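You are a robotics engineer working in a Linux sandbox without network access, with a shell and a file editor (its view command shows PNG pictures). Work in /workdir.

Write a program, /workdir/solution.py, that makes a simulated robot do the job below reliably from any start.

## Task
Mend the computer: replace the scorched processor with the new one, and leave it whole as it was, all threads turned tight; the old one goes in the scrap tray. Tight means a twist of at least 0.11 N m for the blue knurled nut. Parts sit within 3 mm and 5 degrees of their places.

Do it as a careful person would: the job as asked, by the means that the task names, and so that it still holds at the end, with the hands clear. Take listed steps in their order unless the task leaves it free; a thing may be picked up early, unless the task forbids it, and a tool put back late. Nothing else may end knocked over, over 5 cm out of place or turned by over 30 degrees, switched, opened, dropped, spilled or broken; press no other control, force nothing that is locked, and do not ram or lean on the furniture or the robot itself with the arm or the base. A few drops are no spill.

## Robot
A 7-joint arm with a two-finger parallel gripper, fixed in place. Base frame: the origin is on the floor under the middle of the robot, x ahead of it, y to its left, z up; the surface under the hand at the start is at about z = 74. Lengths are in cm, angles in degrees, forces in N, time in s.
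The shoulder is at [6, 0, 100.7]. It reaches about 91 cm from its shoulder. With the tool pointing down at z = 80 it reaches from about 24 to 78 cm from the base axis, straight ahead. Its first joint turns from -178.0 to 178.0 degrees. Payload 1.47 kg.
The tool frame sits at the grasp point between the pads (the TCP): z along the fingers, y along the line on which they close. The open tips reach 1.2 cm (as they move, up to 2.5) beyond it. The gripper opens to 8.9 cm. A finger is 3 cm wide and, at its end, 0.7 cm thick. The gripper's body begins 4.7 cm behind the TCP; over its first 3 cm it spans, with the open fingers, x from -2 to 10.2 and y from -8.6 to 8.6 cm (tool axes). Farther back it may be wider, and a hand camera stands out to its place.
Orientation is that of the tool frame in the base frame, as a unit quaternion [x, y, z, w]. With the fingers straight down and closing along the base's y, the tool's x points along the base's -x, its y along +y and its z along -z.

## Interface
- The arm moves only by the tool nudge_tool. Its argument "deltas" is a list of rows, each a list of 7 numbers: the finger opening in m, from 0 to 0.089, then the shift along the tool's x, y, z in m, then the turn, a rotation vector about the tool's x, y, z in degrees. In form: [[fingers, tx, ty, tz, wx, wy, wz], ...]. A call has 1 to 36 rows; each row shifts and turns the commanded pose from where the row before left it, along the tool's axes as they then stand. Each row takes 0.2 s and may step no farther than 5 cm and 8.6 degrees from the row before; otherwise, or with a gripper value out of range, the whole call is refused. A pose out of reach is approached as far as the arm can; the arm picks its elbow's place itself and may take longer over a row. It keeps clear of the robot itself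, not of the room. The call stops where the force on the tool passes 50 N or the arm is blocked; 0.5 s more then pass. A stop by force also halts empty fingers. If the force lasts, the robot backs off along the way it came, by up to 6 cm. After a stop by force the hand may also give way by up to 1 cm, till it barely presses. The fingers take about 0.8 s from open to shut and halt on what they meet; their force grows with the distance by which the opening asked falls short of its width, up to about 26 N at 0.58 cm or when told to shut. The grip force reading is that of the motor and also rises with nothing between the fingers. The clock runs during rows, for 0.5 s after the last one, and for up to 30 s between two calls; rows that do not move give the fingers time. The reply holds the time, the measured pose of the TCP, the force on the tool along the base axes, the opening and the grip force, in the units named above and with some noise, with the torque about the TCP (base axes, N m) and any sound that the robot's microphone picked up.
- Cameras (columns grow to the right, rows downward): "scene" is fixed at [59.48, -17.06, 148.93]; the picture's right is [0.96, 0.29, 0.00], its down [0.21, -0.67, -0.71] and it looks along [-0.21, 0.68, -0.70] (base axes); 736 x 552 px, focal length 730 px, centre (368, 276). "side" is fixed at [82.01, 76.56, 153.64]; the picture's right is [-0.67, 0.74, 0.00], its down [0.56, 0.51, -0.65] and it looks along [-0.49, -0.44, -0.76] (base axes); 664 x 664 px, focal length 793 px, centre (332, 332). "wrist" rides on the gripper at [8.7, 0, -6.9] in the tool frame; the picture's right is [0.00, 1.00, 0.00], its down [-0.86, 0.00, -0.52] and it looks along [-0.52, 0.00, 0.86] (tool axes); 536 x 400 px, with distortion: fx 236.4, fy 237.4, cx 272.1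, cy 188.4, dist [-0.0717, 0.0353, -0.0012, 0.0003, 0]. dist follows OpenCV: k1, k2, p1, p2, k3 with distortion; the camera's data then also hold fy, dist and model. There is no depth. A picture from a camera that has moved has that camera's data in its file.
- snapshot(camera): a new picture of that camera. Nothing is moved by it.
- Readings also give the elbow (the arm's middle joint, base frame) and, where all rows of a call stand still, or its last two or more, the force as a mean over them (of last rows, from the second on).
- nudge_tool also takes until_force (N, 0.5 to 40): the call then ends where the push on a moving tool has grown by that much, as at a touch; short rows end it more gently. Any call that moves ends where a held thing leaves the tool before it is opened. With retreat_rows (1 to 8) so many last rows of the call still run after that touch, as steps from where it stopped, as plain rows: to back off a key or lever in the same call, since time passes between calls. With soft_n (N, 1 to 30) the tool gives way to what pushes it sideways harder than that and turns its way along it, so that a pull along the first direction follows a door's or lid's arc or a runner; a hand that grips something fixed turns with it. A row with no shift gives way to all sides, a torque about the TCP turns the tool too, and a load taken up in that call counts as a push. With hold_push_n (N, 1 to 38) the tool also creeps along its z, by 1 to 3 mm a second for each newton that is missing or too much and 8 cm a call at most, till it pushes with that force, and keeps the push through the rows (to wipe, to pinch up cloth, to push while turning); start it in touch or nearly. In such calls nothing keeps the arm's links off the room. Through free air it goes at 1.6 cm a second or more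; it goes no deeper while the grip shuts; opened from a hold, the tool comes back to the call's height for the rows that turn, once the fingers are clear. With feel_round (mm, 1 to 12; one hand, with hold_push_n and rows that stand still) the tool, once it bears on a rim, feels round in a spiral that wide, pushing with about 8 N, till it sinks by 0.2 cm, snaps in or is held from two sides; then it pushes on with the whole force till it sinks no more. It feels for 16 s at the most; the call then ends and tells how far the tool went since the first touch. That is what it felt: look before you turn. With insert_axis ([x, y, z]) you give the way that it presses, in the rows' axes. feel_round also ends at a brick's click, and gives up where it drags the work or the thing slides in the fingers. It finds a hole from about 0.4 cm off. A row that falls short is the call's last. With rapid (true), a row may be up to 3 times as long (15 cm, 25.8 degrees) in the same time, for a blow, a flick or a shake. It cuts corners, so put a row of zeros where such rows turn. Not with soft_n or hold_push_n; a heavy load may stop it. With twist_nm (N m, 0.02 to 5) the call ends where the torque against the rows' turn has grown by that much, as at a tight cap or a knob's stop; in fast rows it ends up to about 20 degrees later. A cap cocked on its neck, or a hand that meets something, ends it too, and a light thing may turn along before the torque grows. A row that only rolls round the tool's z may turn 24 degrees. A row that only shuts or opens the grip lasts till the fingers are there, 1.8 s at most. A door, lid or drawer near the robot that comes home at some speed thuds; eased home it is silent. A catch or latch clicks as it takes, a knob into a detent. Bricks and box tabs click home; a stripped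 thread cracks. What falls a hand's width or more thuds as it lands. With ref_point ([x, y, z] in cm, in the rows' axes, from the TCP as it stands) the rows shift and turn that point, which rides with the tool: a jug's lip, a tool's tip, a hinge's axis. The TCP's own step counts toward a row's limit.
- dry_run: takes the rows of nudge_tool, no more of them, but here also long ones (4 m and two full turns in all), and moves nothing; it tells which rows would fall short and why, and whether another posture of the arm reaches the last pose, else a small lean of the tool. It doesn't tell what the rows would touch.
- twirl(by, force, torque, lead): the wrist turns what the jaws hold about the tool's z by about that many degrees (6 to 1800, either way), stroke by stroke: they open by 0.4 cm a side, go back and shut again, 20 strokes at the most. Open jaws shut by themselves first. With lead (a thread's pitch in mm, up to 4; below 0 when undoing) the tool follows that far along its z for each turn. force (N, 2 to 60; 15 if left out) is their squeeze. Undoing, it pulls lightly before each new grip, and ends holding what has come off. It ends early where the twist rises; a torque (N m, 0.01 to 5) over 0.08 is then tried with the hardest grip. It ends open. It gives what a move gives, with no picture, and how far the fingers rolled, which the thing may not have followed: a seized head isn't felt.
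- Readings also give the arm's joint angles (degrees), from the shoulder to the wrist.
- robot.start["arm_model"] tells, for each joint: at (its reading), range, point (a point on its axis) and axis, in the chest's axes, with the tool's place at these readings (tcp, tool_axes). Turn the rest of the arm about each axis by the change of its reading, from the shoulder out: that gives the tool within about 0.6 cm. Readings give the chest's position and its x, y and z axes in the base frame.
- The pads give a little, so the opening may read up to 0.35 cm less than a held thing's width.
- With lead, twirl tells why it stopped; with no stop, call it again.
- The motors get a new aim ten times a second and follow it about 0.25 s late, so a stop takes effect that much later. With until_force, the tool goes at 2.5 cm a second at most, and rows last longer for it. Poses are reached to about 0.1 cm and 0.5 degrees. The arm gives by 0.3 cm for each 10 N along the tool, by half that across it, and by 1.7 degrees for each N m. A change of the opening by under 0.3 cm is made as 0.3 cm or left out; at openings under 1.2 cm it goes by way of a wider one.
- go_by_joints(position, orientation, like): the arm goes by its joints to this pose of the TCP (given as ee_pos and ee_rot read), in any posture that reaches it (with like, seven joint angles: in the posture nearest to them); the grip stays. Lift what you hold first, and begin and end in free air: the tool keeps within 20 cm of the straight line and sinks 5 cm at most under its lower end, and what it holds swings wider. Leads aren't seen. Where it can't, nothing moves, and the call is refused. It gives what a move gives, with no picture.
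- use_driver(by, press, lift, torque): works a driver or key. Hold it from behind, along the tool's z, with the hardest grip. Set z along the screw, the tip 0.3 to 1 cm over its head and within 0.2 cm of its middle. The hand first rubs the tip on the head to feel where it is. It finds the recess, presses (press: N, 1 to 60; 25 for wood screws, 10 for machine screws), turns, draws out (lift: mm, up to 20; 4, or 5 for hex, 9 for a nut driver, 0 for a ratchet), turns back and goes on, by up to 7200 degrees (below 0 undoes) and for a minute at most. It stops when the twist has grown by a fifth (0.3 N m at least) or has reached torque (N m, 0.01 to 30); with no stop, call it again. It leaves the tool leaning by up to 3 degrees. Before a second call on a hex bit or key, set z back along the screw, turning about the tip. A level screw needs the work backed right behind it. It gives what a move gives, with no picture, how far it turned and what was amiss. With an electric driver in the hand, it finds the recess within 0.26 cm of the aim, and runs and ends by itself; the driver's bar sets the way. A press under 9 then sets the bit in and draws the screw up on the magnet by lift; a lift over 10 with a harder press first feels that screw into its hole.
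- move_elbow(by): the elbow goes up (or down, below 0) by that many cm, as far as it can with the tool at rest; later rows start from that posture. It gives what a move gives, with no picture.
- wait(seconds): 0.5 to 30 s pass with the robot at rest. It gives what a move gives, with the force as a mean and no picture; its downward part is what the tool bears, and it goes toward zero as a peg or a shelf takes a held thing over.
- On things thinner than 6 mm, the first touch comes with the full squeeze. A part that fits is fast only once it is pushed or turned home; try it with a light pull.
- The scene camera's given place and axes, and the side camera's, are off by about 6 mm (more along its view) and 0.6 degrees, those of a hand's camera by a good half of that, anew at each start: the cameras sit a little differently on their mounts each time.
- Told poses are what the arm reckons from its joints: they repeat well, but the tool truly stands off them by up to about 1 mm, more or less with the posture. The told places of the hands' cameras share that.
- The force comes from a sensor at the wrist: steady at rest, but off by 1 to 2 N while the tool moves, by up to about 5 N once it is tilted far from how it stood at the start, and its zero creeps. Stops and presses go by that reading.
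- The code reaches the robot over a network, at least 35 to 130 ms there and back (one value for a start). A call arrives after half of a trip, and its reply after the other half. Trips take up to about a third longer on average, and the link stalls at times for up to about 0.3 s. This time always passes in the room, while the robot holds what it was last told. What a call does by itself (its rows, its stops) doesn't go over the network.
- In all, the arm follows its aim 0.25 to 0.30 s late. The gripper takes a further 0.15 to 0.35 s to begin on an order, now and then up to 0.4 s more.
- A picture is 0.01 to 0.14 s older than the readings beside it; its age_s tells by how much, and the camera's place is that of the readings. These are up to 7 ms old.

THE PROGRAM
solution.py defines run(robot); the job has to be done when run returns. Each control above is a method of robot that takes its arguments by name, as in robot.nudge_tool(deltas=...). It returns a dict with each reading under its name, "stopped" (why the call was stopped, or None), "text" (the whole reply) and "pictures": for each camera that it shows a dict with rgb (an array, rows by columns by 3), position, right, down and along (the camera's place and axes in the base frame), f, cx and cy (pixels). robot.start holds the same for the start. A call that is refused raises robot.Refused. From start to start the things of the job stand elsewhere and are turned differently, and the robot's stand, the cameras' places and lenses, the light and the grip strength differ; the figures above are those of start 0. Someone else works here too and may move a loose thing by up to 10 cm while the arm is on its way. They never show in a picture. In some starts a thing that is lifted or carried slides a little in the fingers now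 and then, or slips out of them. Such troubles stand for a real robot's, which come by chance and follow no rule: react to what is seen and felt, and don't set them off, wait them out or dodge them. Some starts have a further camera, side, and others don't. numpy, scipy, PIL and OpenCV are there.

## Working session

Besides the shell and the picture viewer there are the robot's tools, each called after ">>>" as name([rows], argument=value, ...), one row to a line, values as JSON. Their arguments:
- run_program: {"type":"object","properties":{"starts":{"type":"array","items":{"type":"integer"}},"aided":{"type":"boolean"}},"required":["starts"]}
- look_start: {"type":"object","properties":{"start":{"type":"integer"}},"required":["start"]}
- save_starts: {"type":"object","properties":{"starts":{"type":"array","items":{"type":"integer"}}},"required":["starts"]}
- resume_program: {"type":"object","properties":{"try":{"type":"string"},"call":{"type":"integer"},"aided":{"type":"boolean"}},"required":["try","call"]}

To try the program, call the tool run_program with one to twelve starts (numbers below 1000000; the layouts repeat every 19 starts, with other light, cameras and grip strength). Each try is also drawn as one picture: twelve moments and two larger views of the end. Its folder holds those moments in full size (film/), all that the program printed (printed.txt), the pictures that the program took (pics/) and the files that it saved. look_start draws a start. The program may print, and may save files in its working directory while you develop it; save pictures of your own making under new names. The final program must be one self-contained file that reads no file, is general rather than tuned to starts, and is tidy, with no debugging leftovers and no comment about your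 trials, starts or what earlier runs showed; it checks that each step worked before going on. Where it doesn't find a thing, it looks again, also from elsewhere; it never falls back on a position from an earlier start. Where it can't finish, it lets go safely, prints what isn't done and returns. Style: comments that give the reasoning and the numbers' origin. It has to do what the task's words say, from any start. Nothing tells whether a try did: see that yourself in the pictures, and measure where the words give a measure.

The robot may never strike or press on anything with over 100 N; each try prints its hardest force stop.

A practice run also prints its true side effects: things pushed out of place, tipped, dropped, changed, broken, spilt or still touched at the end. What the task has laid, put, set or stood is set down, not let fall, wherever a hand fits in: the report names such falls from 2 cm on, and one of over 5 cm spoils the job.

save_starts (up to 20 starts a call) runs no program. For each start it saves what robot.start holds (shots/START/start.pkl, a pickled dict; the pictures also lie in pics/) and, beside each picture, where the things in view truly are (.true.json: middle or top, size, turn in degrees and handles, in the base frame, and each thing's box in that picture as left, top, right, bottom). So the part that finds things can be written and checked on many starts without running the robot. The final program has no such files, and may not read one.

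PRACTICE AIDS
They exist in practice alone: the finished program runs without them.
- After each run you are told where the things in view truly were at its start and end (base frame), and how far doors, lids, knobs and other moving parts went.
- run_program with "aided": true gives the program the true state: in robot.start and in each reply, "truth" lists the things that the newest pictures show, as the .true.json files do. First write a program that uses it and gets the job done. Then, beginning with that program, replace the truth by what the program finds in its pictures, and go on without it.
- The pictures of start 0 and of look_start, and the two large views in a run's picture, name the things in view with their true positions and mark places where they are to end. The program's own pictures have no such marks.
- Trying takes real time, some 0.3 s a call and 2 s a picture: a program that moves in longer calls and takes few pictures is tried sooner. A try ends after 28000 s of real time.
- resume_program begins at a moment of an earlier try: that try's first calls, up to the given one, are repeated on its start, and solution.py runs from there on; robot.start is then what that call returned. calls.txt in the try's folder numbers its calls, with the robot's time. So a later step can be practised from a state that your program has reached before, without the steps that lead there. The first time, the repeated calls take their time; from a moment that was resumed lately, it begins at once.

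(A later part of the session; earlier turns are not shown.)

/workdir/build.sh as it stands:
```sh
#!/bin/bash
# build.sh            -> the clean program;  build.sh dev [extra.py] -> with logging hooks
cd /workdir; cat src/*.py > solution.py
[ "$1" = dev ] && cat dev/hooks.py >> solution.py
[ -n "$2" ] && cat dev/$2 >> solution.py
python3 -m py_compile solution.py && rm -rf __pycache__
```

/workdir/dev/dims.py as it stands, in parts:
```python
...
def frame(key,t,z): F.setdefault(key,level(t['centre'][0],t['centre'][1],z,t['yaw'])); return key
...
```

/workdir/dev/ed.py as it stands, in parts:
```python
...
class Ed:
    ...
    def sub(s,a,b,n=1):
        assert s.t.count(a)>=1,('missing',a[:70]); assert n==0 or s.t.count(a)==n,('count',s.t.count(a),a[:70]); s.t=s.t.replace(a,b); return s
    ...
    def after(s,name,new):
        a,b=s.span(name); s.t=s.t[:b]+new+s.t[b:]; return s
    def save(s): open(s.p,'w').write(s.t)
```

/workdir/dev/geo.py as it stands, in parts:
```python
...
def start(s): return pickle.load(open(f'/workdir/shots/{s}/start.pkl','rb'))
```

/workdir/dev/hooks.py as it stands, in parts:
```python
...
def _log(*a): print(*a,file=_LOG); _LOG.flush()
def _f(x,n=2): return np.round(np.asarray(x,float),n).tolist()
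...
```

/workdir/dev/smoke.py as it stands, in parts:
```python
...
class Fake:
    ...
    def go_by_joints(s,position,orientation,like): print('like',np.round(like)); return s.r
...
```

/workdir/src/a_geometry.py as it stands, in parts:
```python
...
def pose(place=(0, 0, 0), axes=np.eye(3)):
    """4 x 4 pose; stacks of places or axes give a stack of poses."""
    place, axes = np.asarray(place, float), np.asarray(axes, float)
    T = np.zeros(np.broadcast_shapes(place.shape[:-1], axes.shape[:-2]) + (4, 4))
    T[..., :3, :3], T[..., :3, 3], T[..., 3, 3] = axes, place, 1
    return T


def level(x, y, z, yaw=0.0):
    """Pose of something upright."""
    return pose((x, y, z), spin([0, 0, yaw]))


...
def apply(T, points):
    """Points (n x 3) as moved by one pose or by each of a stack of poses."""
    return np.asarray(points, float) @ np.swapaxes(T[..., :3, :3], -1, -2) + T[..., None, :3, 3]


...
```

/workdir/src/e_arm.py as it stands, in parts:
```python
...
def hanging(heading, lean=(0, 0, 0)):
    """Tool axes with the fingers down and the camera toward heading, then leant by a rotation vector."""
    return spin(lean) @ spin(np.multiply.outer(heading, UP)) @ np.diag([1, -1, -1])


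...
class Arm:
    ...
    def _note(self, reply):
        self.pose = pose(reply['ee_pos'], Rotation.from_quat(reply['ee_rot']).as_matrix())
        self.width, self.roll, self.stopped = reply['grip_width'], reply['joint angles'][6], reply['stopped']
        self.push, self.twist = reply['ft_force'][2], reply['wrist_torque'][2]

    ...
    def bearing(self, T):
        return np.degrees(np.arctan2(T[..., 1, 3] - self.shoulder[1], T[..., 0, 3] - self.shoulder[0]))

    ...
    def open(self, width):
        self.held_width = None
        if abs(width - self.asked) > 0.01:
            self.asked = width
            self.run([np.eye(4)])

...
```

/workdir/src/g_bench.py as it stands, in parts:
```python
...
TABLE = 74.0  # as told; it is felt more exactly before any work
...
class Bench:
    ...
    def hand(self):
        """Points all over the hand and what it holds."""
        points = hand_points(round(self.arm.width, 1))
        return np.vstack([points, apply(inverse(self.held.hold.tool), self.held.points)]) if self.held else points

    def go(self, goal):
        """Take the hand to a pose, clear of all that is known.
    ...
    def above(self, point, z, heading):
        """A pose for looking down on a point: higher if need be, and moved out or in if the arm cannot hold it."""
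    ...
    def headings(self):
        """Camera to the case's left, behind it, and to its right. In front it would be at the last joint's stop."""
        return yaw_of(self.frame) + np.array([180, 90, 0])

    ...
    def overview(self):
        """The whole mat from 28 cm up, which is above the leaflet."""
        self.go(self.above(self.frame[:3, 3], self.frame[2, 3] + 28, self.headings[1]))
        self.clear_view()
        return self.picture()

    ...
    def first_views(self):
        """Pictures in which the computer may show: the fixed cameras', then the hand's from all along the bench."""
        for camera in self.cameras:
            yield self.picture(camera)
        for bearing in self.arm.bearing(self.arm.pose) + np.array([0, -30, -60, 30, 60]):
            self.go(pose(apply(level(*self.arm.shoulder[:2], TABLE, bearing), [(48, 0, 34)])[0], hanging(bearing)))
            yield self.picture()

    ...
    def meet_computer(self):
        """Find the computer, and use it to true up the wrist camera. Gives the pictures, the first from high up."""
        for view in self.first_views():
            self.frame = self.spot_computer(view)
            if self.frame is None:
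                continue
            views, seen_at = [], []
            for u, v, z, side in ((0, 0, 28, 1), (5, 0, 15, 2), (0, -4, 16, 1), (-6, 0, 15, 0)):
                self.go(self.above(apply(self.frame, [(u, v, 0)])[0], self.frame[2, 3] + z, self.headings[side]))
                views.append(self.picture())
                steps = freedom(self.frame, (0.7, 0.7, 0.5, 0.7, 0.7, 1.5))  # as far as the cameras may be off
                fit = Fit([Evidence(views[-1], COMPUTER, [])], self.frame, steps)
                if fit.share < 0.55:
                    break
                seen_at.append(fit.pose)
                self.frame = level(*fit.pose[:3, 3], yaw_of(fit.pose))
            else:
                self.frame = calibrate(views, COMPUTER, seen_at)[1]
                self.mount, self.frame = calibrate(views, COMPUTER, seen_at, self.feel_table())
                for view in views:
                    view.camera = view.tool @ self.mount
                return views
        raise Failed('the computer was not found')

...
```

```bash
cd /workdir && cat src/h_job.py
```

```text
# ---------------------------------------------------------------- the job

PITCH = 0.08  # of the studs' thread; a nut sits on a little over six turns of it
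STROKE = 240  # what the last joint turns at a time, 55 degrees short of each stop
TIGHT = 0.11  # N m, as asked


class Job(Bench):
    def __init__(self, robot):
        super().__init__(robot)
        self.rng = np.random.default_rng(0)
        self.tight = self.done = False

    # ------------------------------------------------------------ taking up and putting down

    def planner(self, part):
        return Planner(self.arm, self.room.furnish(self.known(part)), part, self.rng)

    def hold_for(self, part):
        planner = self.planner(part)
        return planner.usual_hold(part.pose, self.headings[0]) or planner.any_hold(part.pose)

    def pick(self, part, hold):
        """Grip a part, after a last look at it from just above, and lift it free.

        A fallen part may show badly from there; if it has just been found, the fingers feel for it all the same.
        """
        if hold is None:
            self.shove(part)
            raise part.lose('could not be gripped where it lay')
        way = way_out(part.pose @ hold.tool)
        self.arm.open(hold.width + GAP)
        self.go(pose(4.5 * way) @ part.pose @ hold.tool)
        if not (self.look(part, [self.picture()]) or part.just_found):
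            raise part.lose('is not where it was')
        tool = part.pose @ hold.tool
        self.arm.settle(pose((2 * part.body[2] + 0.3 if hold.usual else 4.5) * way) @ tool, 0.05)
        if not (self.arm.feel_to(tool[2, 3], 0.25, way) and self.arm.shut_on(hold.width)):
            raise part.lose('was missed by the fingers')
        # The fingers push the part to the middle, but leave it as high and as far along as it was.
        self.take(part, hold._replace(tool=hold.tool @ pose((inverse(tool) @ self.arm.pose)[:3, 3] * (1, 0, 1))))
        self.lift()

    def shove(self, part):
        """Push a part into the open with the shut fingertips, too lightly to shift the case."""
        plan = self.planner(part).shove(part.pose)
        if plan:
            tool, push = plan
            self.arm.open(0)
            self.go(raised(tool, 2))
            self.arm.settle(raised(tool, 2), 0.05)
            if self.arm.feel_to(tool[2, 3], 0.15):
                self.arm.shift(push, 0.3, until_force=5)
                self.arm.shift(-0.3 * unit(push), 0.3)

    def take(self, part, hold):
        self.held, part.hold, part.home = part, hold, False
        part.grasp_seen = self.see_grasp(self.picture(), hold.tool, 1)

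    def lift(self):
        """Draw the held part straight up, off the studs or out of the socket; 10 N would not lift the case."""
        points = apply(self.arm.pose @ inverse(self.held.hold.tool), self.held.points)
        rise = 0.4 - self.room.furnish(self.known(self.held)).clearance(points, 0.15)
        if rise > 0.05 and not self.arm.shift(rise * UP, 0.5, until_force=10):
            raise Failed(f'the {self.held.name} is stuck')

    def let_go(self):
        """Open the fingers and draw them off."""
        if self.held:
            self.held.pose, self.held = self.arm.pose @ inverse(self.held.hold.tool), None
        if self.arm.asked < self.arm.width - 0.2 or self.arm.held_width:
            self.arm.open(min(self.arm.width + GAP, 8.89))
        self.arm.shift(4.5 * way_out(self.arm.pose), 1.0)

    def see_grasp(self, view, tool, doubt):
        """The tool's pose in the held part's frame as a picture has it, or None.

        A part can slide down and tip between the pads. One picture could not tell that from a shift across as well.
        """
        part, T, y = self.held, view.tool @ inverse(tool), view.tool[:3, 1]
        across = unit(np.cross(y, UP))
        axes = np.c_[across, y, np.cross(across, y)]
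        fit = Fit(self.evidence(part, [view]), T, freedom(T, (0.02, 0.04, 0.3 * doubt, 0.5, 2 * doubt ** 2, 0.7), axes))
        return inverse(fit.pose) @ view.tool if part.shows_in(fit) else None

    def check_grip(self, view):
        """See whether the part has slid or tipped between the pads.

        One picture at close range tells a change better than it tells the pose itself, so only the change is used.
        """
        part = self.held
        if part.grasp_seen is None:
            return
        for doubt in (1, 2.5):
            seen = self.see_grasp(view, part.grasp_seen, doubt)
            if seen is not None:
                change = seen @ inverse(part.grasp_seen)
                if length(change[:3, 3]) > 0.08 or tilt_of(change) > 2:
                    part.hold, part.grasp_seen = part.hold._replace(tool=change @ part.hold.tool), seen
                    part.pose = view.tool @ inverse(part.hold.tool)
                return

    def spot_for(self, part, point, radius, floor):
        """Where to let the held part go: as near to a point as there is room, and turned as little as may be."""
        spots, planner = self.places(point, radius, 1.0), self.planner(part)
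        spots = spots[np.argsort(length((spots - point)[:, :2]))]
        yaw = yaw_of(self.arm.pose @ inverse(part.hold.rest @ part.hold.tool))
        simple = part.hold.usual or part is self.old
        options = list(islice(planner.free_spots(spots, floor, yaw), 1 if simple else 12))
        if not options:
            raise Failed(f'there is no room to put the {part.name} down')
        return next((T for T in options if simple or planner.leads_on(T)), options[0])

    def set_down(self, part, T, into=None):
        """Lower the held part till it bears on a level floor, let go, and see how it lies."""
        self.go(raised(T @ part.hold.tool, 1.3))
        view = self.picture()
        self.check_grip(view)
        if into and self.has_moved(into, view):
            raise into.lose('has been moved')
        tool = T @ part.hold.tool
        self.arm.follow([raised(tool, 1.2)], 0.5)
        self.arm.feel_to(tool[2, 3] - 0.6, 0.08)
        self.let_go()
        self.note(part, T)
        part.lost = not (part.hold.usual and self.look(part, [self.picture()]))

    def lay_aside(self, part):
        self.set_down(part, self.spot_for(part, apply(self.frame, [(*part.spot, 0)])[0], 18, self.room.table))

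    def check_case(self, views):
        if not self.look(self.case, views, (0.2, 0.2, 0, 0, 0, 1)):
            raise self.case.lose('is not where it was')

    def insert(self, part):
        """Bring the held part down onto its studs or into its socket, and let go.

        The play is half a millimetre, so a miss is tried again, after a new look and a little to each side.
        """
        self.go(raised(self.case.pose @ part.seat @ part.hold.tool, part.entry + 1.2))
        for aside in np.array([(0, 0), (0, 0), (-1, 0), (1, 0), (0, 1), (0, -1), (-2, 0), (2, 0)]) * 0.07:
            view = self.picture()
            self.check_grip(view)
            self.check_case([view])
            T = self.case.pose @ level(*aside, 0) @ part.seat @ part.hold.tool
            self.arm.settle(raised(T, part.entry + 0.3), 0.025)
            if self.arm.feel_to(T[2, 3] + part.inside) and self.bed(part, T[2, 3]):
                self.held, part.home, part.pose = None, True, self.case.pose @ part.seat
                return
            self.arm.shift((T[2, 3] + part.entry + 1.2 - self.arm.z) * UP, 0.5)
        raise Failed(f'the {part.name} did not go in')

    def bed(self, part, z):
        """Lower a part that has entered till it bears; the tool is then at z. Tells whether it may be let go.

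        Ears can catch on the studs. A circle as wide as their play frees them, under a push of 3 N.
        """
        if part not in (self.fan, self.block):
            self.arm.feel_to(z - 0.3)
            return True
        for circles in range(4):
            if self.arm.z < z + 0.6 or self.arm.feel_to(z + 0.5, 0.3):
                self.arm.feel_to(z - 0.3)
            if self.arm.z < z + 0.09 or circles == 3:
                break
            middle = raised(self.arm.pose, -0.09)
            self.arm.follow([*pose(0.1 * TURNS[::3, :3, 0]) @ middle, middle], 0.06)
        return self.arm.z < z + 0.5

    def sits_right(self, part):
        """Whether a close look shows a part on its seat, well within the 3 mm and 5 degrees that are allowed."""
        views = self.close_views(part, part.pose)
        self.check_case(views)
        fit = self.examine(part, part.pose, views)
        off = inverse(self.case.pose @ part.seat) @ part.tidied(fit.pose, self.frame)
        return (part.shows_in(fit) and length(off[:3, 3]) < 0.25 and tilt_of(off) < 3.5
                and (part in self.nuts or abs(yaw_of(off)) < 4))

    # ------------------------------------------------------------ threads

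    def straddle(self, nut):
        """Bring the open fingers round a nut on its stud. Gives the TCP's place for that nut when it is tight."""
        self.arm.open(2 * nut.body[1] + GAP)
        self.go(raised(self.case.pose @ nut.seat @ nut.usual[0], 4.5))
        self.check_case([self.picture()])
        T = self.case.pose @ nut.seat @ nut.usual[0]
        self.arm.settle(raised(T, 2.3), 0.05)
        if not self.arm.feel_to(T[2, 3] + 0.2, 0.25):
            raise Failed('something is in the way of the fingers')
        return T[:3, 3]

    def regrip(self, nut, roll, place):
        """Open, turn the last joint back to an angle, and grip the nut anew. Gives the torque read without load."""
        self.arm.open(2 * nut.body[1] + GAP)
        self.arm.spin_by(roll - self.arm.roll)
        self.arm.follow([pose(place, hanging(attitude(self.arm.pose)[0]))], 1)
        idle = self.arm.twist
        if not self.arm.shut_on(2 * nut.body[1]):
            raise nut.lose('is not on its stud')
        return idle

    def comes_off(self, nut):
        """Whether a light pull draws the gripped nut off its stud; it is then in the hand."""
        if not self.arm.feel_to(self.arm.z + 0.5, 0.1):
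            return False
        self.take(nut, Hold(nut.usual[0], 2 * nut.body[1], nut.rests[0], True))
        self.lift()
        return True

    def unscrew(self, nut):
        """Turn a nut off its stud, rising with it. From the fifth turn on, it is tried after each stroke."""
        self.tight, place = False, self.straddle(nut)
        for stroke in range(15):
            self.regrip(nut, STROKE / 2, place + min(stroke, 9) * STROKE / 360 * PITCH * UP)
            self.arm.spin_by(-STROKE)
            if stroke >= 7 and self.comes_off(nut):
                return
        raise Failed('a nut did not come off')

    def run_on(self, nut):
        """Turn a nut by six turns, from its thread's start to just short of the fan, which one nut alone would tip."""
        place = (self.case.pose @ nut.seat @ nut.usual[0])[:3, 3]
        for stroke in range(9):
            self.regrip(nut, -STROKE / 2, place + (0.5 - stroke * STROKE / 360 * PITCH) * UP)
            self.arm.shift(-0.05 * UP, 1)  # about 1.5 N, for the thread to catch
            if not self.arm.spin_by(STROKE, twist_nm=0.12):
                break
        if self.comes_off(nut):
            raise Failed("a nut's thread did not catch")

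    def twist_home(self, nut):
        """Turn a nut by 150 degrees at most. Tells whether it took a twist of 1.3 times what is asked.

        Once it bears, the twist grows by up to 0.01 N m a degree, so the last of it is made in small steps.
        A reading scatters by 0.015 N m, so it takes two high ones.
        """
        idle, high = self.regrip(nut, -STROKE / 2, self.straddle(nut)), 0
        self.arm.spin_by(150, 7, twist_nm=0.1)
        for _ in range(int((150 - STROKE / 2 - self.arm.roll) / 4) - 2):
            self.arm.spin_by(4)
            high += self.arm.twist - idle > 1.3 * TIGHT
            if high == 2:
                break
        self.let_go()
        return high == 2

    # ------------------------------------------------------------ the steps

    def take_out(self, part, hold=None):
        """Take a part from where it is: the scorched processor to the tray, any other to the mat."""
        if part.home and part in self.nuts:
            self.unscrew(part)
        else:
            self.pick(part, hold or self.hold_for(part))
        if part is self.old:
            self.set_down(part, self.spot_for(part, self.tray.pose[:3, 3], 4, self.room.table + 0.4), self.tray)
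        else:
            self.lay_aside(part)

    def put_in(self, part):
        """Fit a part, once the one under it is seen to sit right. One that lies badly is first laid straight."""
        fitted = [other for other in (self.new, self.block, self.fan, *self.nuts) if other.home]
        if fitted and fitted[-1] not in self.nuts and not self.sits_right(fitted[-1]):
            raise fitted[-1].lose('does not sit right')
        hold = self.hold_for(part)
        if hold is None or not hold.usual:
            self.take_out(part, hold)
            return
        self.pick(part, hold)
        self.insert(part)
        if part in self.nuts:
            self.run_on(part)
        self.let_go()

    def tighten(self):
        """Tighten the nuts by turns, so that the cooler stays level; then look at them.

        Turning one can ease the other, so it takes three tight ones in a row.
        """
        held = 0
        for nut in self.nuts * 10:
            held = held + 1 if self.twist_home(nut) else 0
            if held == 3:
                break
        for nut in self.nuts:
            if not self.sits_right(nut):
                self.take_out(nut)
                raise Failed('a nut did not go all the way down')
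        if held < 3:
            raise Failed('the nuts did not get tight')
        self.tight = True

    @property
    def scrapped(self):
        old = self.old
        return (not old.lost and not self.tray.lost and old is not self.held
                and self.tray.covers(old.pose) and old.pose[2, 3] < self.room.table + 2.3)

    @property
    def missing(self):
        """The parts that have yet to go in, in their order."""
        return [part for part in (self.new, self.block, self.fan, *self.nuts) if part.lost or not part.home]

    def left_to_do(self):
        steps = [] if self.scrapped else ['put the scorched processor in the scrap tray']
        steps += [f'fit the {part.name}' for part in self.missing]
        return steps + ([] if self.tight else ['tighten the nuts'])

    def advance(self):
        """Do the next step, going by how things lie.

        What has fallen into the case comes out first; if the stack is in the way of that, the stack comes off.
        """
        for part in self.parts:
            part.home &= not part.lost
        self.check_bench()
        strays = [part for part in self.parts if not part.home and self.case.covers(part.pose)]
        for part in strays:
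            hold = self.hold_for(part)
            if hold:
                self.take_out(part, hold)
                return
        fitted = [part for part in (*self.nuts, self.fan, self.block) if part.home]
        if fitted and (strays or self.old.home):
            self.take_out(fitted[0])
        elif strays or not self.scrapped:
            self.take_out((strays + [self.old])[0])
        elif self.missing:
            self.put_in(self.missing[0])
        elif not self.tight:
            self.tighten()
        else:
            self.done = True

    def free_hand(self):
        """After a mishap: lay down what is still held, if need be right below, and rise clear of what has fallen."""
        part = self.held
        if part and self.arm.held_width:
            try:
                self.lift()
                for thing in (self.case, self.tray):
                    if thing.lost:  # it may now stand where the part would go
                        self.rise()
                        self.find(thing)
                self.lay_aside(part)
            except Failed:
                if self.arm.held_width:
                    with suppress(Failed):
                        self.arm.feel_to(self.room.table, 0.15)
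        if self.held:
            self.held.lost = True
        self.let_go()
        self.rise()

    def mend(self):
        """The job has a dozen steps; a mishap costs a few more. Six mishaps in a row end it.

        A picture that shows nothing can leave a fit without data (ValueError), which is a mishap like any other.
        """
        mishaps = 0
        for _ in range(60):
            try:
                if self.room:
                    self.advance()
                else:
                    self.survey()
                mishaps = 0
            except (Failed, ValueError) as mishap:
                print(f'Mishap: {mishap}.')
                mishaps += 1
                with suppress(Failed, ValueError):
                    self.free_hand()
            if self.done or mishaps == 6:
                break


def run(robot):
    job = Job(robot)
    job.mend()
    left = job.left_to_do()
    print(f"Not done: {'; '.join(left)}." if left else 'Done: the new processor is in, and both nuts are tight.')
```

```bash
cd /workdir && ls runs | tail -5 && ls runs/028* | head && cat dev/hooks.py && cat dev/smoke.py && cat dev/ed.py
```

```text
027_start110
028_start100
028_start102
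028_start109
028_start110
runs/028_start100:
calls.txt
film
film.png
joints.pkl
log.txt
pics
printed.txt
shots.pkl
solution.py


# ================= development hooks (not part of the program)
import pickle as _pk, time as _tm, traceback as _tb
_LOG=open('log.txt','w'); _SH=[]; _JJ=[]; _ST={}
def _log(*a): print(*a,file=_LOG); _LOG.flush()
def _f(x,n=2): return np.round(np.asarray(x,float),n).tolist()
_NAMES={id(NUT):('nut',['blue knurled nut']),id(FAN):('fan',['processor fan']),id(BLOCK):('block',['finned cooling block']),id(CHIP):('chip',['new processor']),id(SCORCHED):('old',['scorched processor']),
 id(CASE):('case',['open computer case']),id(COMPUTER):('comp',['open computer case']),id(TRAY):('tray',['scrap tray']),id(CARRIER):('carrier',['processor carrier'])}
def _err(shape,T):
    c=[t for t in _ST.get('truth') or [] if t['name'] in _NAMES[id(shape)][1] and 'centre' in t]
    if not c: return ''
    t=min(c,key=lambda t:length(np.array(t['centre'])-T[:3,3])); d=T[:3,3]-t['centre']
    return f"err {_f(d if shape in (NUT,FAN,BLOCK,CHIP,SCORCHED) else d[:2])} yaw {wrap(yaw_of(T)-t['yaw']):.1f} ttilt {t['tilt']}"
def _short(t): return '' if not t else t.replace('stopped in row','@').replace('the force on the tool changed by as much as was asked','touch')[:90]
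class _R:
    def __init__(s,r): s.r=r; s.start=r.start; s.Refused=r.Refused; s.n=0; s.t=r.start['time_s']
    def nudge_tool(s,**k):
        r=s.r.nudge_tool(**k); s.n+=1; s.t=r['time_s']; s.last=r; _JJ.append((s.n,_ST.get('tag'),r['ee_pos'],r['joint angles'],r['elbow']))
        o={a:b for a,b in k.items() if a!='deltas'}
        if o or r['stopped'] or _ST.get('verbose') or (_ST.get('tag')=='twist_home' and r['grip_width']<2.7 and len(k['deltas'])<3) or 'sound' in r['text'] or 'hear' in r['text']: _log(f"   #{s.n} t{s.t:.0f} rows {len(k['deltas'])} {o} p{r['ee_pos']} F{r['ft_force']} T{r['wrist_torque'][2]} w{r['grip_width']} g{r['grasp_force']} j7 {r['joint angles'][6]}",_short(r['stopped']),*[l for l in r['text'].split('\n') if 'sound' in l or 'hear' in l])
        return r
    def snapshot(s,camera):
        r=s.r.snapshot(camera=camera); s.n+=1; 'last' in s.__dict__ and _log('  J',len(_SH),_f(s.last['joint angles'],0),_f(s.last['ee_pos'],0)); t=r.get('truth'); _ST['truth']=t['things'] if isinstance(t,dict) else t
        j=_ST['job']; _SH.append(dict(tag=_ST.get('tag',''),cam=camera,pic=r['pictures'][camera],p=j.arm.pose[:3,3],R=j.arm.pose[:3,:3],w=j.arm.width,truth=_ST['truth'],camera=j.arm.pose@j.mount if camera=='wrist' else j.cameras[camera],
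            lost=[k for k,x in enumerate(j.things) if x.lost],known={k:x.pose for k,x in enumerate([j.case,j.tray,j.carrier,*j.parts])},held=j.parts.index(j.held)+3 if j.held else None))
        return r
    def __getattr__(s,a): s.n+=1; return getattr(s.r,a)
_fit0=Fit.__init__
def _fit1(s,ev,T,steps):
    _fit0(s,ev,T,steps); sh=ev[0].shape; d=inverse(T)@s.pose
    if _ST.get('ex') is not None: _ST['ex'].append(s)
    elif not _ST.get('hunt'): _log(f"  fit[{len(_SH)-1}] {_NAMES[id(sh)][0]} c{s.colour:.2f} o{s.outline:.2f} s{s.share:.2f} moved {_f(d[:3,3])} {_f(spin_of(d[:3,:3]),1)}",_err(sh,s.pose))
Fit.__init__=_fit1
_hunt0=hunt
def hunt(ev,*a,**k):
    _ST['hunt']=1; t=_tm.time(); R=_hunt0(ev,*a,**k); _ST['hunt']=0
    for s in R[:3]: _log(f"  hunt[{len(_SH)-1}] {_NAMES[id(ev[0].shape)][0]} c{s.colour:.2f} o{s.outline:.2f} s{s.share:.2f} at {_f(s.pose[:3,3],1)} tilt {tilt_of(s.pose):.0f}",_err(ev[0].shape,s.pose),'%.1fs'%(_tm.time()-t))
    return R
def _wrap(name):
    f=getattr(Job,name)
    def g(s,*a,**k):
        _ST['tag']=name; _log(f"{name} {a[0].name if a and hasattr(a[0],'name') else ''} #{s.robot.n} t{s.robot.t:.0f}")
        try: return f(s,*a,**k)
        except Failed as e:
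            if not getattr(e,'seen',0): e.seen=1; _log(f"!! {type(e).__name__} in {name}: {e} #{s.robot.n} p{_f(s.arm.pose[:3,3],1)}"); print(f"#{s.robot.n}",end=' ')
            raise
    setattr(Job,name,g)
for _n in 'survey feel_table find pick set_down insert unscrew run_on twist_home overview free_hand sits_right shove bed untwist'.split():
    if hasattr(Job,_n): _wrap(_n)
_any0=Planner.any_hold
def _any1(s,T):
    t=_tm.time(); h=_any0(s,T); _log(f"  any_hold tilt {tilt_of(T):.0f} ->", h and f"w{h.width} rest tilt {tilt_of(h.rest):.0f} z {h.rest[2,3]:.2f} lean up {lean_of(T@h.tool):.0f} down {lean_of(h.rest@h.tool):.0f} tip {_f(apply(h.tool,[(0,0,fingertip(h.width))])[0])}",'%.1fs'%(_tm.time()-t)); return h
Planner.any_hold=_any1
_ex0=Bench.examine
def _ex1(s,thing,T,views):
    _ST['ex']=F=[]; r=_ex0(s,thing,T,views); _ST['ex']=None; F.sort(key=lambda f:-f.score); f=F[0]; d=inverse(T)@f.pose
    _log(f"  exam[{len(_SH)-1}] {thing.name} c{f.colour:.2f} o{f.outline:.2f} s{f.share:.2f} scores {_f([x.score for x in F])} moved {_f(d[:3,3])} {_f(spin_of(d[:3,:3]),1)} z {f.pose[2,3]:.2f} tilt {tilt_of(f.pose):.0f}",_err(thing.shape,f.pose)); return r
Bench.examine=_ex1
_set0=Arm.settle
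def _set1(s,T,w):
    n=s.robot.n; _set0(s,T,w); _log(f"  settle {s.robot.n-n} calls left {_f((T-s.pose)[:3,3])} {_f(spin_of(s.pose[:3,:3].T@T[:3,:3]),1)} target {_f(T[:3,3])}")
Arm.settle=_set1
_job0=Job.__init__
def _job1(s,r): _ST['job']=s; _job0(s,r)
Job.__init__=_job1
_run0=run
def run(robot):
    r=_R(robot)
    try: _run0(r)
    except Exception: _log(_tb.format_exc()); print(_tb.format_exc()[-200:])
    finally:
        _log('fix',_f(_ST['job'].mount[:3,3]),'table',_ST['job'].room and _ST['job'].room.table); print('calls',r.n,'time',r.t); _pk.dump(_SH,open('shots.pkl','wb')); _pk.dump(_JJ,open('joints.pkl','wb'))
# a kinematic stand-in for the robot: runs the built program's hooks and motion code without the simulator
import pickle,os,tempfile,numpy as np
os.chdir(tempfile.mkdtemp()); exec(open('/workdir/solution.py').read())
st=pickle.load(open('/workdir/shots/0/start.pkl','rb'))
class Fake:
    Refused=KeyError; start=st
    def __init__(s): s.r=dict(st); s.T=Arm(s).pose; s.floor=-1; s.n=0
    def nudge_tool(s,deltas,**k):
        s.n+=1; stop=None
        for d in deltas:
            s.T=s.T@pose(np.array(d[1:4])*100,spin(d[4:]))
            if s.T[2,3]<s.floor and k: s.T[2,3]=s.floor; stop='touch'; break
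        s.r=dict(s.r,ee_pos=s.T[:3,3].tolist(),ee_rot=Rotation.from_matrix(s.T[:3,:3]).as_quat().tolist(),grip_width=d[0]*100,stopped=stop); return s.r
    def go_by_joints(s,position,orientation,like): print('like',np.round(like)); return s.r
    def snapshot(s,camera): return dict(s.r,truth=[])
f=Fake(); r=_R(f) if '_R' in globals() else f; j=Job(r); j.picture('scene'); j.picture(); 
for fl in (0.02,0.3,4):
    f.T=pose((40,40,90),hanging(135)); j.arm.rest(); f.floor=85+fl; f.n=0; print(j.bed(j.fan,85),f.n)
if hasattr(j.arm,'untwist'): j.arm.untwist()
import re
class Ed:
    def __init__(s,name): s.p='/workdir/'+(name if '/' in name else [f for f in __import__('glob').glob('src/*.py',root_dir='/workdir') if f[4]==name][0]); s.t=open(s.p).read()
    def sub(s,a,b,n=1):
        assert s.t.count(a)>=1,('missing',a[:70]); assert n==0 or s.t.count(a)==n,('count',s.t.count(a),a[:70]); s.t=s.t.replace(a,b); return s
    def span(s,name):
        m=re.search(r'^( *)(@property\n *)?(def|class) '+name+r'\b.*\n',s.t,re.M); assert m,('no def',name); ind=len(m.group(1))
        e=re.search(r'\n+(?= {0,%d}\S)'%ind,s.t[m.end():]); return m.start(),(m.end()+e.start()+1 if e else len(s.t))
    def defn(s,name,new):
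        a,b=s.span(name); s.t=s.t[:a]+new.lstrip('\n')+s.t[b:] if new else s.t[:a]+s.t[b:].lstrip('\n'); return s
    def after(s,name,new):
        a,b=s.span(name); s.t=s.t[:b]+new+s.t[b:]; return s
    def save(s): open(s.p,'w').write(s.t)
```

```bash
cd /workdir && python3 - <<'E'
import pickle,glob,numpy as np
for f in sorted(glob.glob('shots/*/start.pkl'),key=lambda f:int(f.split('/')[1]))[:19]:
    s=pickle.load(open(f,'rb'))
    print(f.split('/')[1],s['ee_pos'],s['joint angles'])
print(s['arm_model'])
E
```

```text
0 [6.47, 46.62, 108.73] [88.9, -2.3, 0.5, 99.8, 0.0, 82.5, -90.4]
1 [24.83, 36.86, 107.55] [62.5, -12.6, 0.3, 112.5, 0.1, 80.1, -117.3]
2 [7.91, 38.34, 107.88] [87.0, -18.4, 0.1, 117.3, 0.0, 81.1, -92.8]
3 [45.27, 28.14, 107.26] [31.6, 0.8, 4.0, 98.7, -0.1, 80.5, -144.3]
4 [19.89, 31.5, 104.29] [63.2, -26.4, 2.4, 129.6, 1.2, 76.7, -114.9]
5 [38.82, -5.26, 110.79] [65.3, -49.1, -44.0, 117.3, -32.3, 100.6, -153.6]
6 [45.55, -9.73, 107.84] [-40.9, -15.3, 23.3, 113.1, 6.0, 81.1, 160.6]
7 [31.41, 33.76, 102.78] [52.3, -10.8, 0.7, 118.5, 0.2, 72.3, -127.1]
8 [29.03, 36.31, 110.0] [56.4, -9.2, 1.1, 105.0, 0.2, 84.1, -122.5]
9 [4.83, 36.15, 110.46] [90.2, -22.1, 1.3, 116.1, 0.5, 86.0, -88.7]
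10 [36.43, 14.43, 108.26] [68.9, -33.9, -31.3, 123.3, -16.9, 86.6, -136.9]
11 [35.0, 30.37, 110.56] [43.8, -11.1, 2.3, 106.1, 0.2, 84.8, -134.2]
12 [41.02, 4.59, 111.47] [81.4, -43.4, -46.4, 113.3, -30.3, 98.5, -140.8]
13 [45.82, 6.37, 101.91] [52.0, -18.6, -37.7, 123.0, -11.8, 72.3, -160.6]
14 [20.08, 29.93, 100.85] [65.7, -28.7, -0.7, 137.0, -0.3, 71.7, -114.8]
15 [37.14, 22.5, 109.83] [49.5, -18.4, -11.2, 113.6, -3.5, 84.4, -140.8]
16 [52.7, -8.68, 101.89] [-113.0, -45.1, 76.8, 105.9, 43.7, 87.9, 136.5]
17 [38.23, 8.47, 106.67] [67.7, -38.9, -37.6, 126.1, -22.5, 86.8, -141.9]
18 [47.77, 2.16, 105.79] [86.3, -37.5, -62.3, 112.5, -32.6, 87.5, -148.7]
{'at': [86.3, -37.48, -62.35, 112.53, -32.65, 87.51, -148.68], 'range': [[-175.0, 175.0], [-116.0, 118.0], [-175.0, 175.0], [-3.0, 181.0], [-175.0, 175.0], [-95.0, 178.0], [-175.0, 175.0]], 'point': [[6.0, 0.0, 0.0], [6.0, 0.0, 0.0], [4.85, -17.79, 23.25], [9.62, -16.16, 24.73], [41.26, -1.8, 29.77], [41.26, -1.8, 29.77], [47.75, 2.15, 20.08]], 'axis': [[0.0, 0.0, 1.0], [-0.9979, 0.0645, 0.0], [-0.0393, -0.6073, 0.7935], [-0.4178, 0.7314, 0.539], [0.8535, 0.5194, -0.0432], [-0.5199, 0.8543, 0.0], [0.0002, 0.0002, -1.0]], 'slides': [False, False, False, False, False, False, False], 'tcp': [47.76, 2.15, 5.1], 'tool_axes': [[-1.0, 0.0, -0.0002], [0.0, 1.0, 0.0002], [0.0002, 0.0002, -1.0]]}
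```

```bash
cd /workdir/dev && PYTHONPATH=. python3 - <<'E'
from ed import Ed
e=Ed('e')
e.after('rest','''
    def untwist(self, T):
        """Go to a pose close by in the posture that has the elbow in the upright plane through the hand.

        The angles are those of a hand that hangs 48 cm out and 34 cm above the table, with the camera outward.
        If the move is refused, the posture that the arm has will serve as well, though less exactly.
        """
        place, turn = T[:3, 3].tolist(), Rotation.from_matrix(T[:3, :3]).as_quat().tolist()
        like = [float(self.bearing(T)), 0, 0, 99, 0, 81, 0]
        with suppress(self.robot.Refused):
            self._note(self.robot.go_by_joints(position=place, orientation=turn, like=like))
''').save()
g=Ed('g')
g.after('rise','''
    def perch(self, bearing):
        """Go high above the bench, and straighten the arm's posture there.

        The elbow drifts aside from move to move, and the error of the told poses changes with it.
        """
        T = level(*self.arm.shoulder[:2], TABLE, bearing) @ pose((48, 0, 34), hanging(0))
        self.go(T)
        self.arm.untwist(T)
''')
g.sub('''            self.go(pose(apply(level(*self.arm.shoulder[:2], TABLE, bearing), [(48, 0, 34)])[0], hanging(bearing)))
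''','''            self.perch(bearing)
''')
g.sub('''            views, seen_at = [], []
''','''            self.perch(self.arm.bearing(self.frame))
            views, seen_at = [], []
''')
g.sub('''        self.go(self.above(self.frame[:3, 3], self.frame[2, 3] + 28, self.headings[1]))
''','''        self.perch(self.arm.bearing(self.frame))
        self.go(self.above(self.frame[:3, 3], self.frame[2, 3] + 28, self.headings[1]))
''').save()
s=Ed('dev/smoke.py'); s.sub("j.arm.untwist()","j.perch(40); print(j.arm.pose.round(2))").save()
h=Ed('dev/hooks.py'); h.sub('''    def snapshot(s,camera):
        r=s.r.snapshot''','''    def go_by_joints(s,**k):
        b=s.__dict__.get('last',s.start); s.n+=1
        try: r=s.r.go_by_joints(**k)
        except s.Refused as e: _log('  GBJ refused',e); raise
        _log('  GBJ',f"#{s.n} dt {r['time_s']-s.t:.1f}",_f(b['joint angles'],0),'->',_f(r['joint angles'],0),_f(np.array(r['ee_pos'])-k['position']),r['stopped']); s.t=r['time_s']; s.last=r; _JJ.append((s.n,'gbj',r['ee_pos'],r['joint angles'],r['elbow'])); return r
    def snapshot(s,camera):
        r=s.r.snapshot''').save()
E
cd /workdir && ./build.sh dev && python3 dev/smoke.py && awk 'length>120' src/*.py; python3 - <<'E'
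import pickle,numpy as np
for s in (100,102,109,110):
    J=pickle.load(open(f'/workdir/runs/028_start{s}/joints.pkl','rb'))
    a=np.array([j[3] for j in J]); print(s,a.min(0).round(),a.max(0).round())
E
```

```text
True 3
True 9
False 8
like [40.  0.  0. 99.  0. 81.  0.]
[[  0.77   0.64   0.    42.78]
 [  0.64  -0.77   0.    30.85]
 [  0.     0.    -1.   108.  ]
 [  0.     0.     0.     1.  ]]
100 [ -35.  -53.  -38.  115.  -29.   21. -121.] [ 45.  24.  38. 176.  26.  72. 121.]
102 [ -94.  -53.  -12.   64.  -67.    8. -146.] [ 77.  61. 149. 163.  58.  79. 122.]
109 [  -1.   -5.  -49.   84.  -32.   24. -121.] [106.  50.  53. 152.  30.  77. 121.]
110 [ -35.    4.  -16.   44.  -48.   27. -151.] [ 77.  73.  73. 143.  10.  91. 121.]
```

>>> run_program(starts=[102,110,16,12], aided=true)

```text
start 102: the program ran to its end; ended at 1361 s after 825 calls; force stops 0; side effects: none; picture: runs/029_start102/film.png
truly, at the start (base frame, cm): new processor middle [30.2, 61.9, 76.1], turned -44.0 degrees; finned cooling block middle [33.6, 40.7, 78.7], turned -45.0 degrees; processor fan middle [33.6, 40.7, 81.3], turned -45.0 degrees; blue knurled nut middle [30.3, 43.9, 83.0], turned -45.0 degrees; blue knurled nut middle [36.8, 37.4, 83.0], turned -45.0 degrees; scrap tray top [44.6, 21.4, 74.4], turned -85.0 degrees; open computer case middle [33.6, 40.7, 78.6], turned -45.0 degrees
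truly, at the end (base frame, cm): new processor middle [33.6, 40.5, 76.8], turned -45.0 degrees; finned cooling block middle [33.6, 40.5, 78.7], turned -45.0 degrees; processor fan middle [33.6, 40.5, 81.3], turned -45.0 degrees; blue knurled nut middle [30.3, 43.7, 83.0], turned -2.0 degrees; blue knurled nut middle [36.8, 37.2, 83.0], turned -11.0 degrees; scorched processor middle [44.6, 21.5, 74.7], turned -15.0 degrees; scrap tray top [44.6, 21.4, 74.4], turned -85.0 degrees; open computer case middle [33.5, 40.5, 78.6], turned -45.0 degrees; processor carrier middle [30.2, 61.9, 74.9], turned -44.0 degrees; scrap tray middle [44.6, 21.4, 75.2], turned -85.0 degrees; computer leaflet middle [55.4, 61.3, 87.3], turned -41.0 degrees
#462 Mishap: a part slipped out of the fingers.
Done: the new processor is in, and both nuts are tight.
calls 825 time 1361.3

start 110: the program ran to its end; ended at 1254 s after 715 calls; force stops 0; side effects: none; picture: runs/029_start110/film.png
truly, at the start (base frame, cm): new processor middle [29.4, 59.2, 76.1], turned -65.0 degrees; finned cooling block middle [44.2, 44.2, 78.7], turned -45.0 degrees; processor fan middle [44.2, 44.2, 81.3], turned -45.0 degrees; blue knurled nut middle [40.9, 47.4, 83.0], turned -45.0 degrees; blue knurled nut middle [47.4, 40.9, 83.0], turned -45.0 degrees; scrap tray top [62.0, 32.4, 74.4], turned -47.0 degrees; open computer case middle [44.2, 44.2, 78.6], turned -45.0 degrees; scrap tray middle [62.0, 32.4, 75.2], turned -47.0 degrees
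truly, at the end (base frame, cm): new processor middle [44.2, 44.2, 76.8], turned -44.0 degrees; finned cooling block middle [44.2, 44.2, 78.7], turned -45.0 degrees; processor fan middle [44.1, 44.1, 81.3], turned -45.0 degrees; blue knurled nut middle [40.9, 47.4, 83.0], turned -145.0 degrees; blue knurled nut middle [47.4, 40.9, 83.0], turned -138.0 degrees; scorched processor middle [62.0, 32.6, 74.7], turned -105.0 degrees; scrap tray top [62.0, 32.4, 74.4], turned -47.0 degrees; open computer case middle [44.2, 44.1, 78.6], turned -45.0 degrees; scrap tray middle [62.0, 32.4, 75.2], turned -47.0 degrees; processor carrier middle [29.4, 59.2, 74.9], turned -65.0 degrees; computer leaflet middle [69.4, 63.6, 87.3], turned -62.0 degrees
Done: the new processor is in, and both nuts are tight.
calls 715 time 1253.6

start 16: the program ran to its end; ended at 1202 s after 699 calls; force stops 0; side effects: none; picture: runs/029_start16/film.png
truly, at the start (base frame, cm): new processor middle [44.3, 14.0, 76.1], turned -91.0 degrees; finned cooling block middle [47.5, -5.0, 78.7], turned -90.0 degrees; processor fan middle [47.5, -5.0, 81.3], turned -90.0 degrees; blue knurled nut middle [47.5, -0.4, 83.0], turned -90.0 degrees; blue knurled nut middle [47.5, -9.6, 83.0], turned -90.0 degrees; scrap tray top [52.2, -23.7, 74.4], turned -85.0 degrees; open computer case middle [47.5, -5.0, 78.6], turned -90.0 degrees; computer leaflet middle [76.7, -7.9, 87.3], turned -100.0 degrees; scrap tray middle [52.2, -23.7, 75.2], turned -85.0 degrees; processor carrier middle [44.3, 14.0, 74.9], turned -91.0 degrees
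truly, at the end (base frame, cm): new processor middle [47.4, -5.0, 76.8], turned -90.0 degrees; finned cooling block middle [47.4, -4.9, 78.7], turned -90.0 degrees; processor fan middle [47.4, -5.1, 81.3], turned -90.0 degrees; blue knurled nut middle [47.4, -0.4, 83.0], turned 159.0 degrees; blue knurled nut middle [47.4, -9.6, 83.0], turned -54.0 degrees; scorched processor middle [52.3, -23.6, 74.7], turned -149.0 degrees; scrap tray top [52.2, -23.7, 74.4], turned -85.0 degrees; open computer case middle [47.4, -5.0, 78.6], turned -90.0 degrees; scrap tray middle [52.2, -23.7, 75.2], turned -85.0 degrees; processor carrier middle [44.3, 14.0, 74.9], turned -91.0 degrees; computer leaflet middle [76.7, -7.9, 87.3], turned -100.0 degrees
Done: the new processor is in, and both nuts are tight.
calls 699 time 1202.1

start 12: the program ran to its end; ended at 1252 s after 715 calls; force stops 0; side effects: none; picture: runs/029_start12/film.png
truly, at the start (base frame, cm): new processor middle [20.4, 54.1, 76.1], turned -24.0 degrees; finned cooling block middle [37.1, 37.1, 78.7], turned -45.0 degrees; processor fan middle [37.1, 37.1, 81.3], turned -45.0 degrees; blue knurled nut middle [33.9, 40.4, 83.0], turned -45.0 degrees; blue knurled nut middle [40.4, 33.9, 83.0], turned -45.0 degrees; scrap tray top [56.5, 21.0, 74.4], turned -40.0 degrees; scrap tray middle [56.5, 21.0, 75.2], turned -40.0 degrees
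truly, at the end (base frame, cm): new processor middle [37.0, 37.0, 76.8], turned -45.0 degrees; finned cooling block middle [37.0, 37.0, 78.7], turned -45.0 degrees; processor fan middle [37.1, 37.0, 81.3], turned -45.0 degrees; blue knurled nut middle [33.8, 40.3, 83.0], turned -136.0 degrees; blue knurled nut middle [40.3, 33.8, 83.0], turned 101.0 degrees; scorched processor middle [56.4, 21.3, 74.7], turned -105.0 degrees; scrap tray top [56.5, 21.0, 74.4], turned -40.0 degrees; open computer case middle [37.1, 37.0, 78.6], turned -45.0 degrees; computer leaflet middle [62.2, 54.7, 87.3], turned -60.0 degrees; processor carrier middle [20.4, 54.1, 74.9], turned -24.0 degrees; scrap tray middle [56.5, 21.0, 75.2], turned -40.0 degrees
Done: the new processor is in, and both nuts are tight.
calls 715 time 1252.3
```

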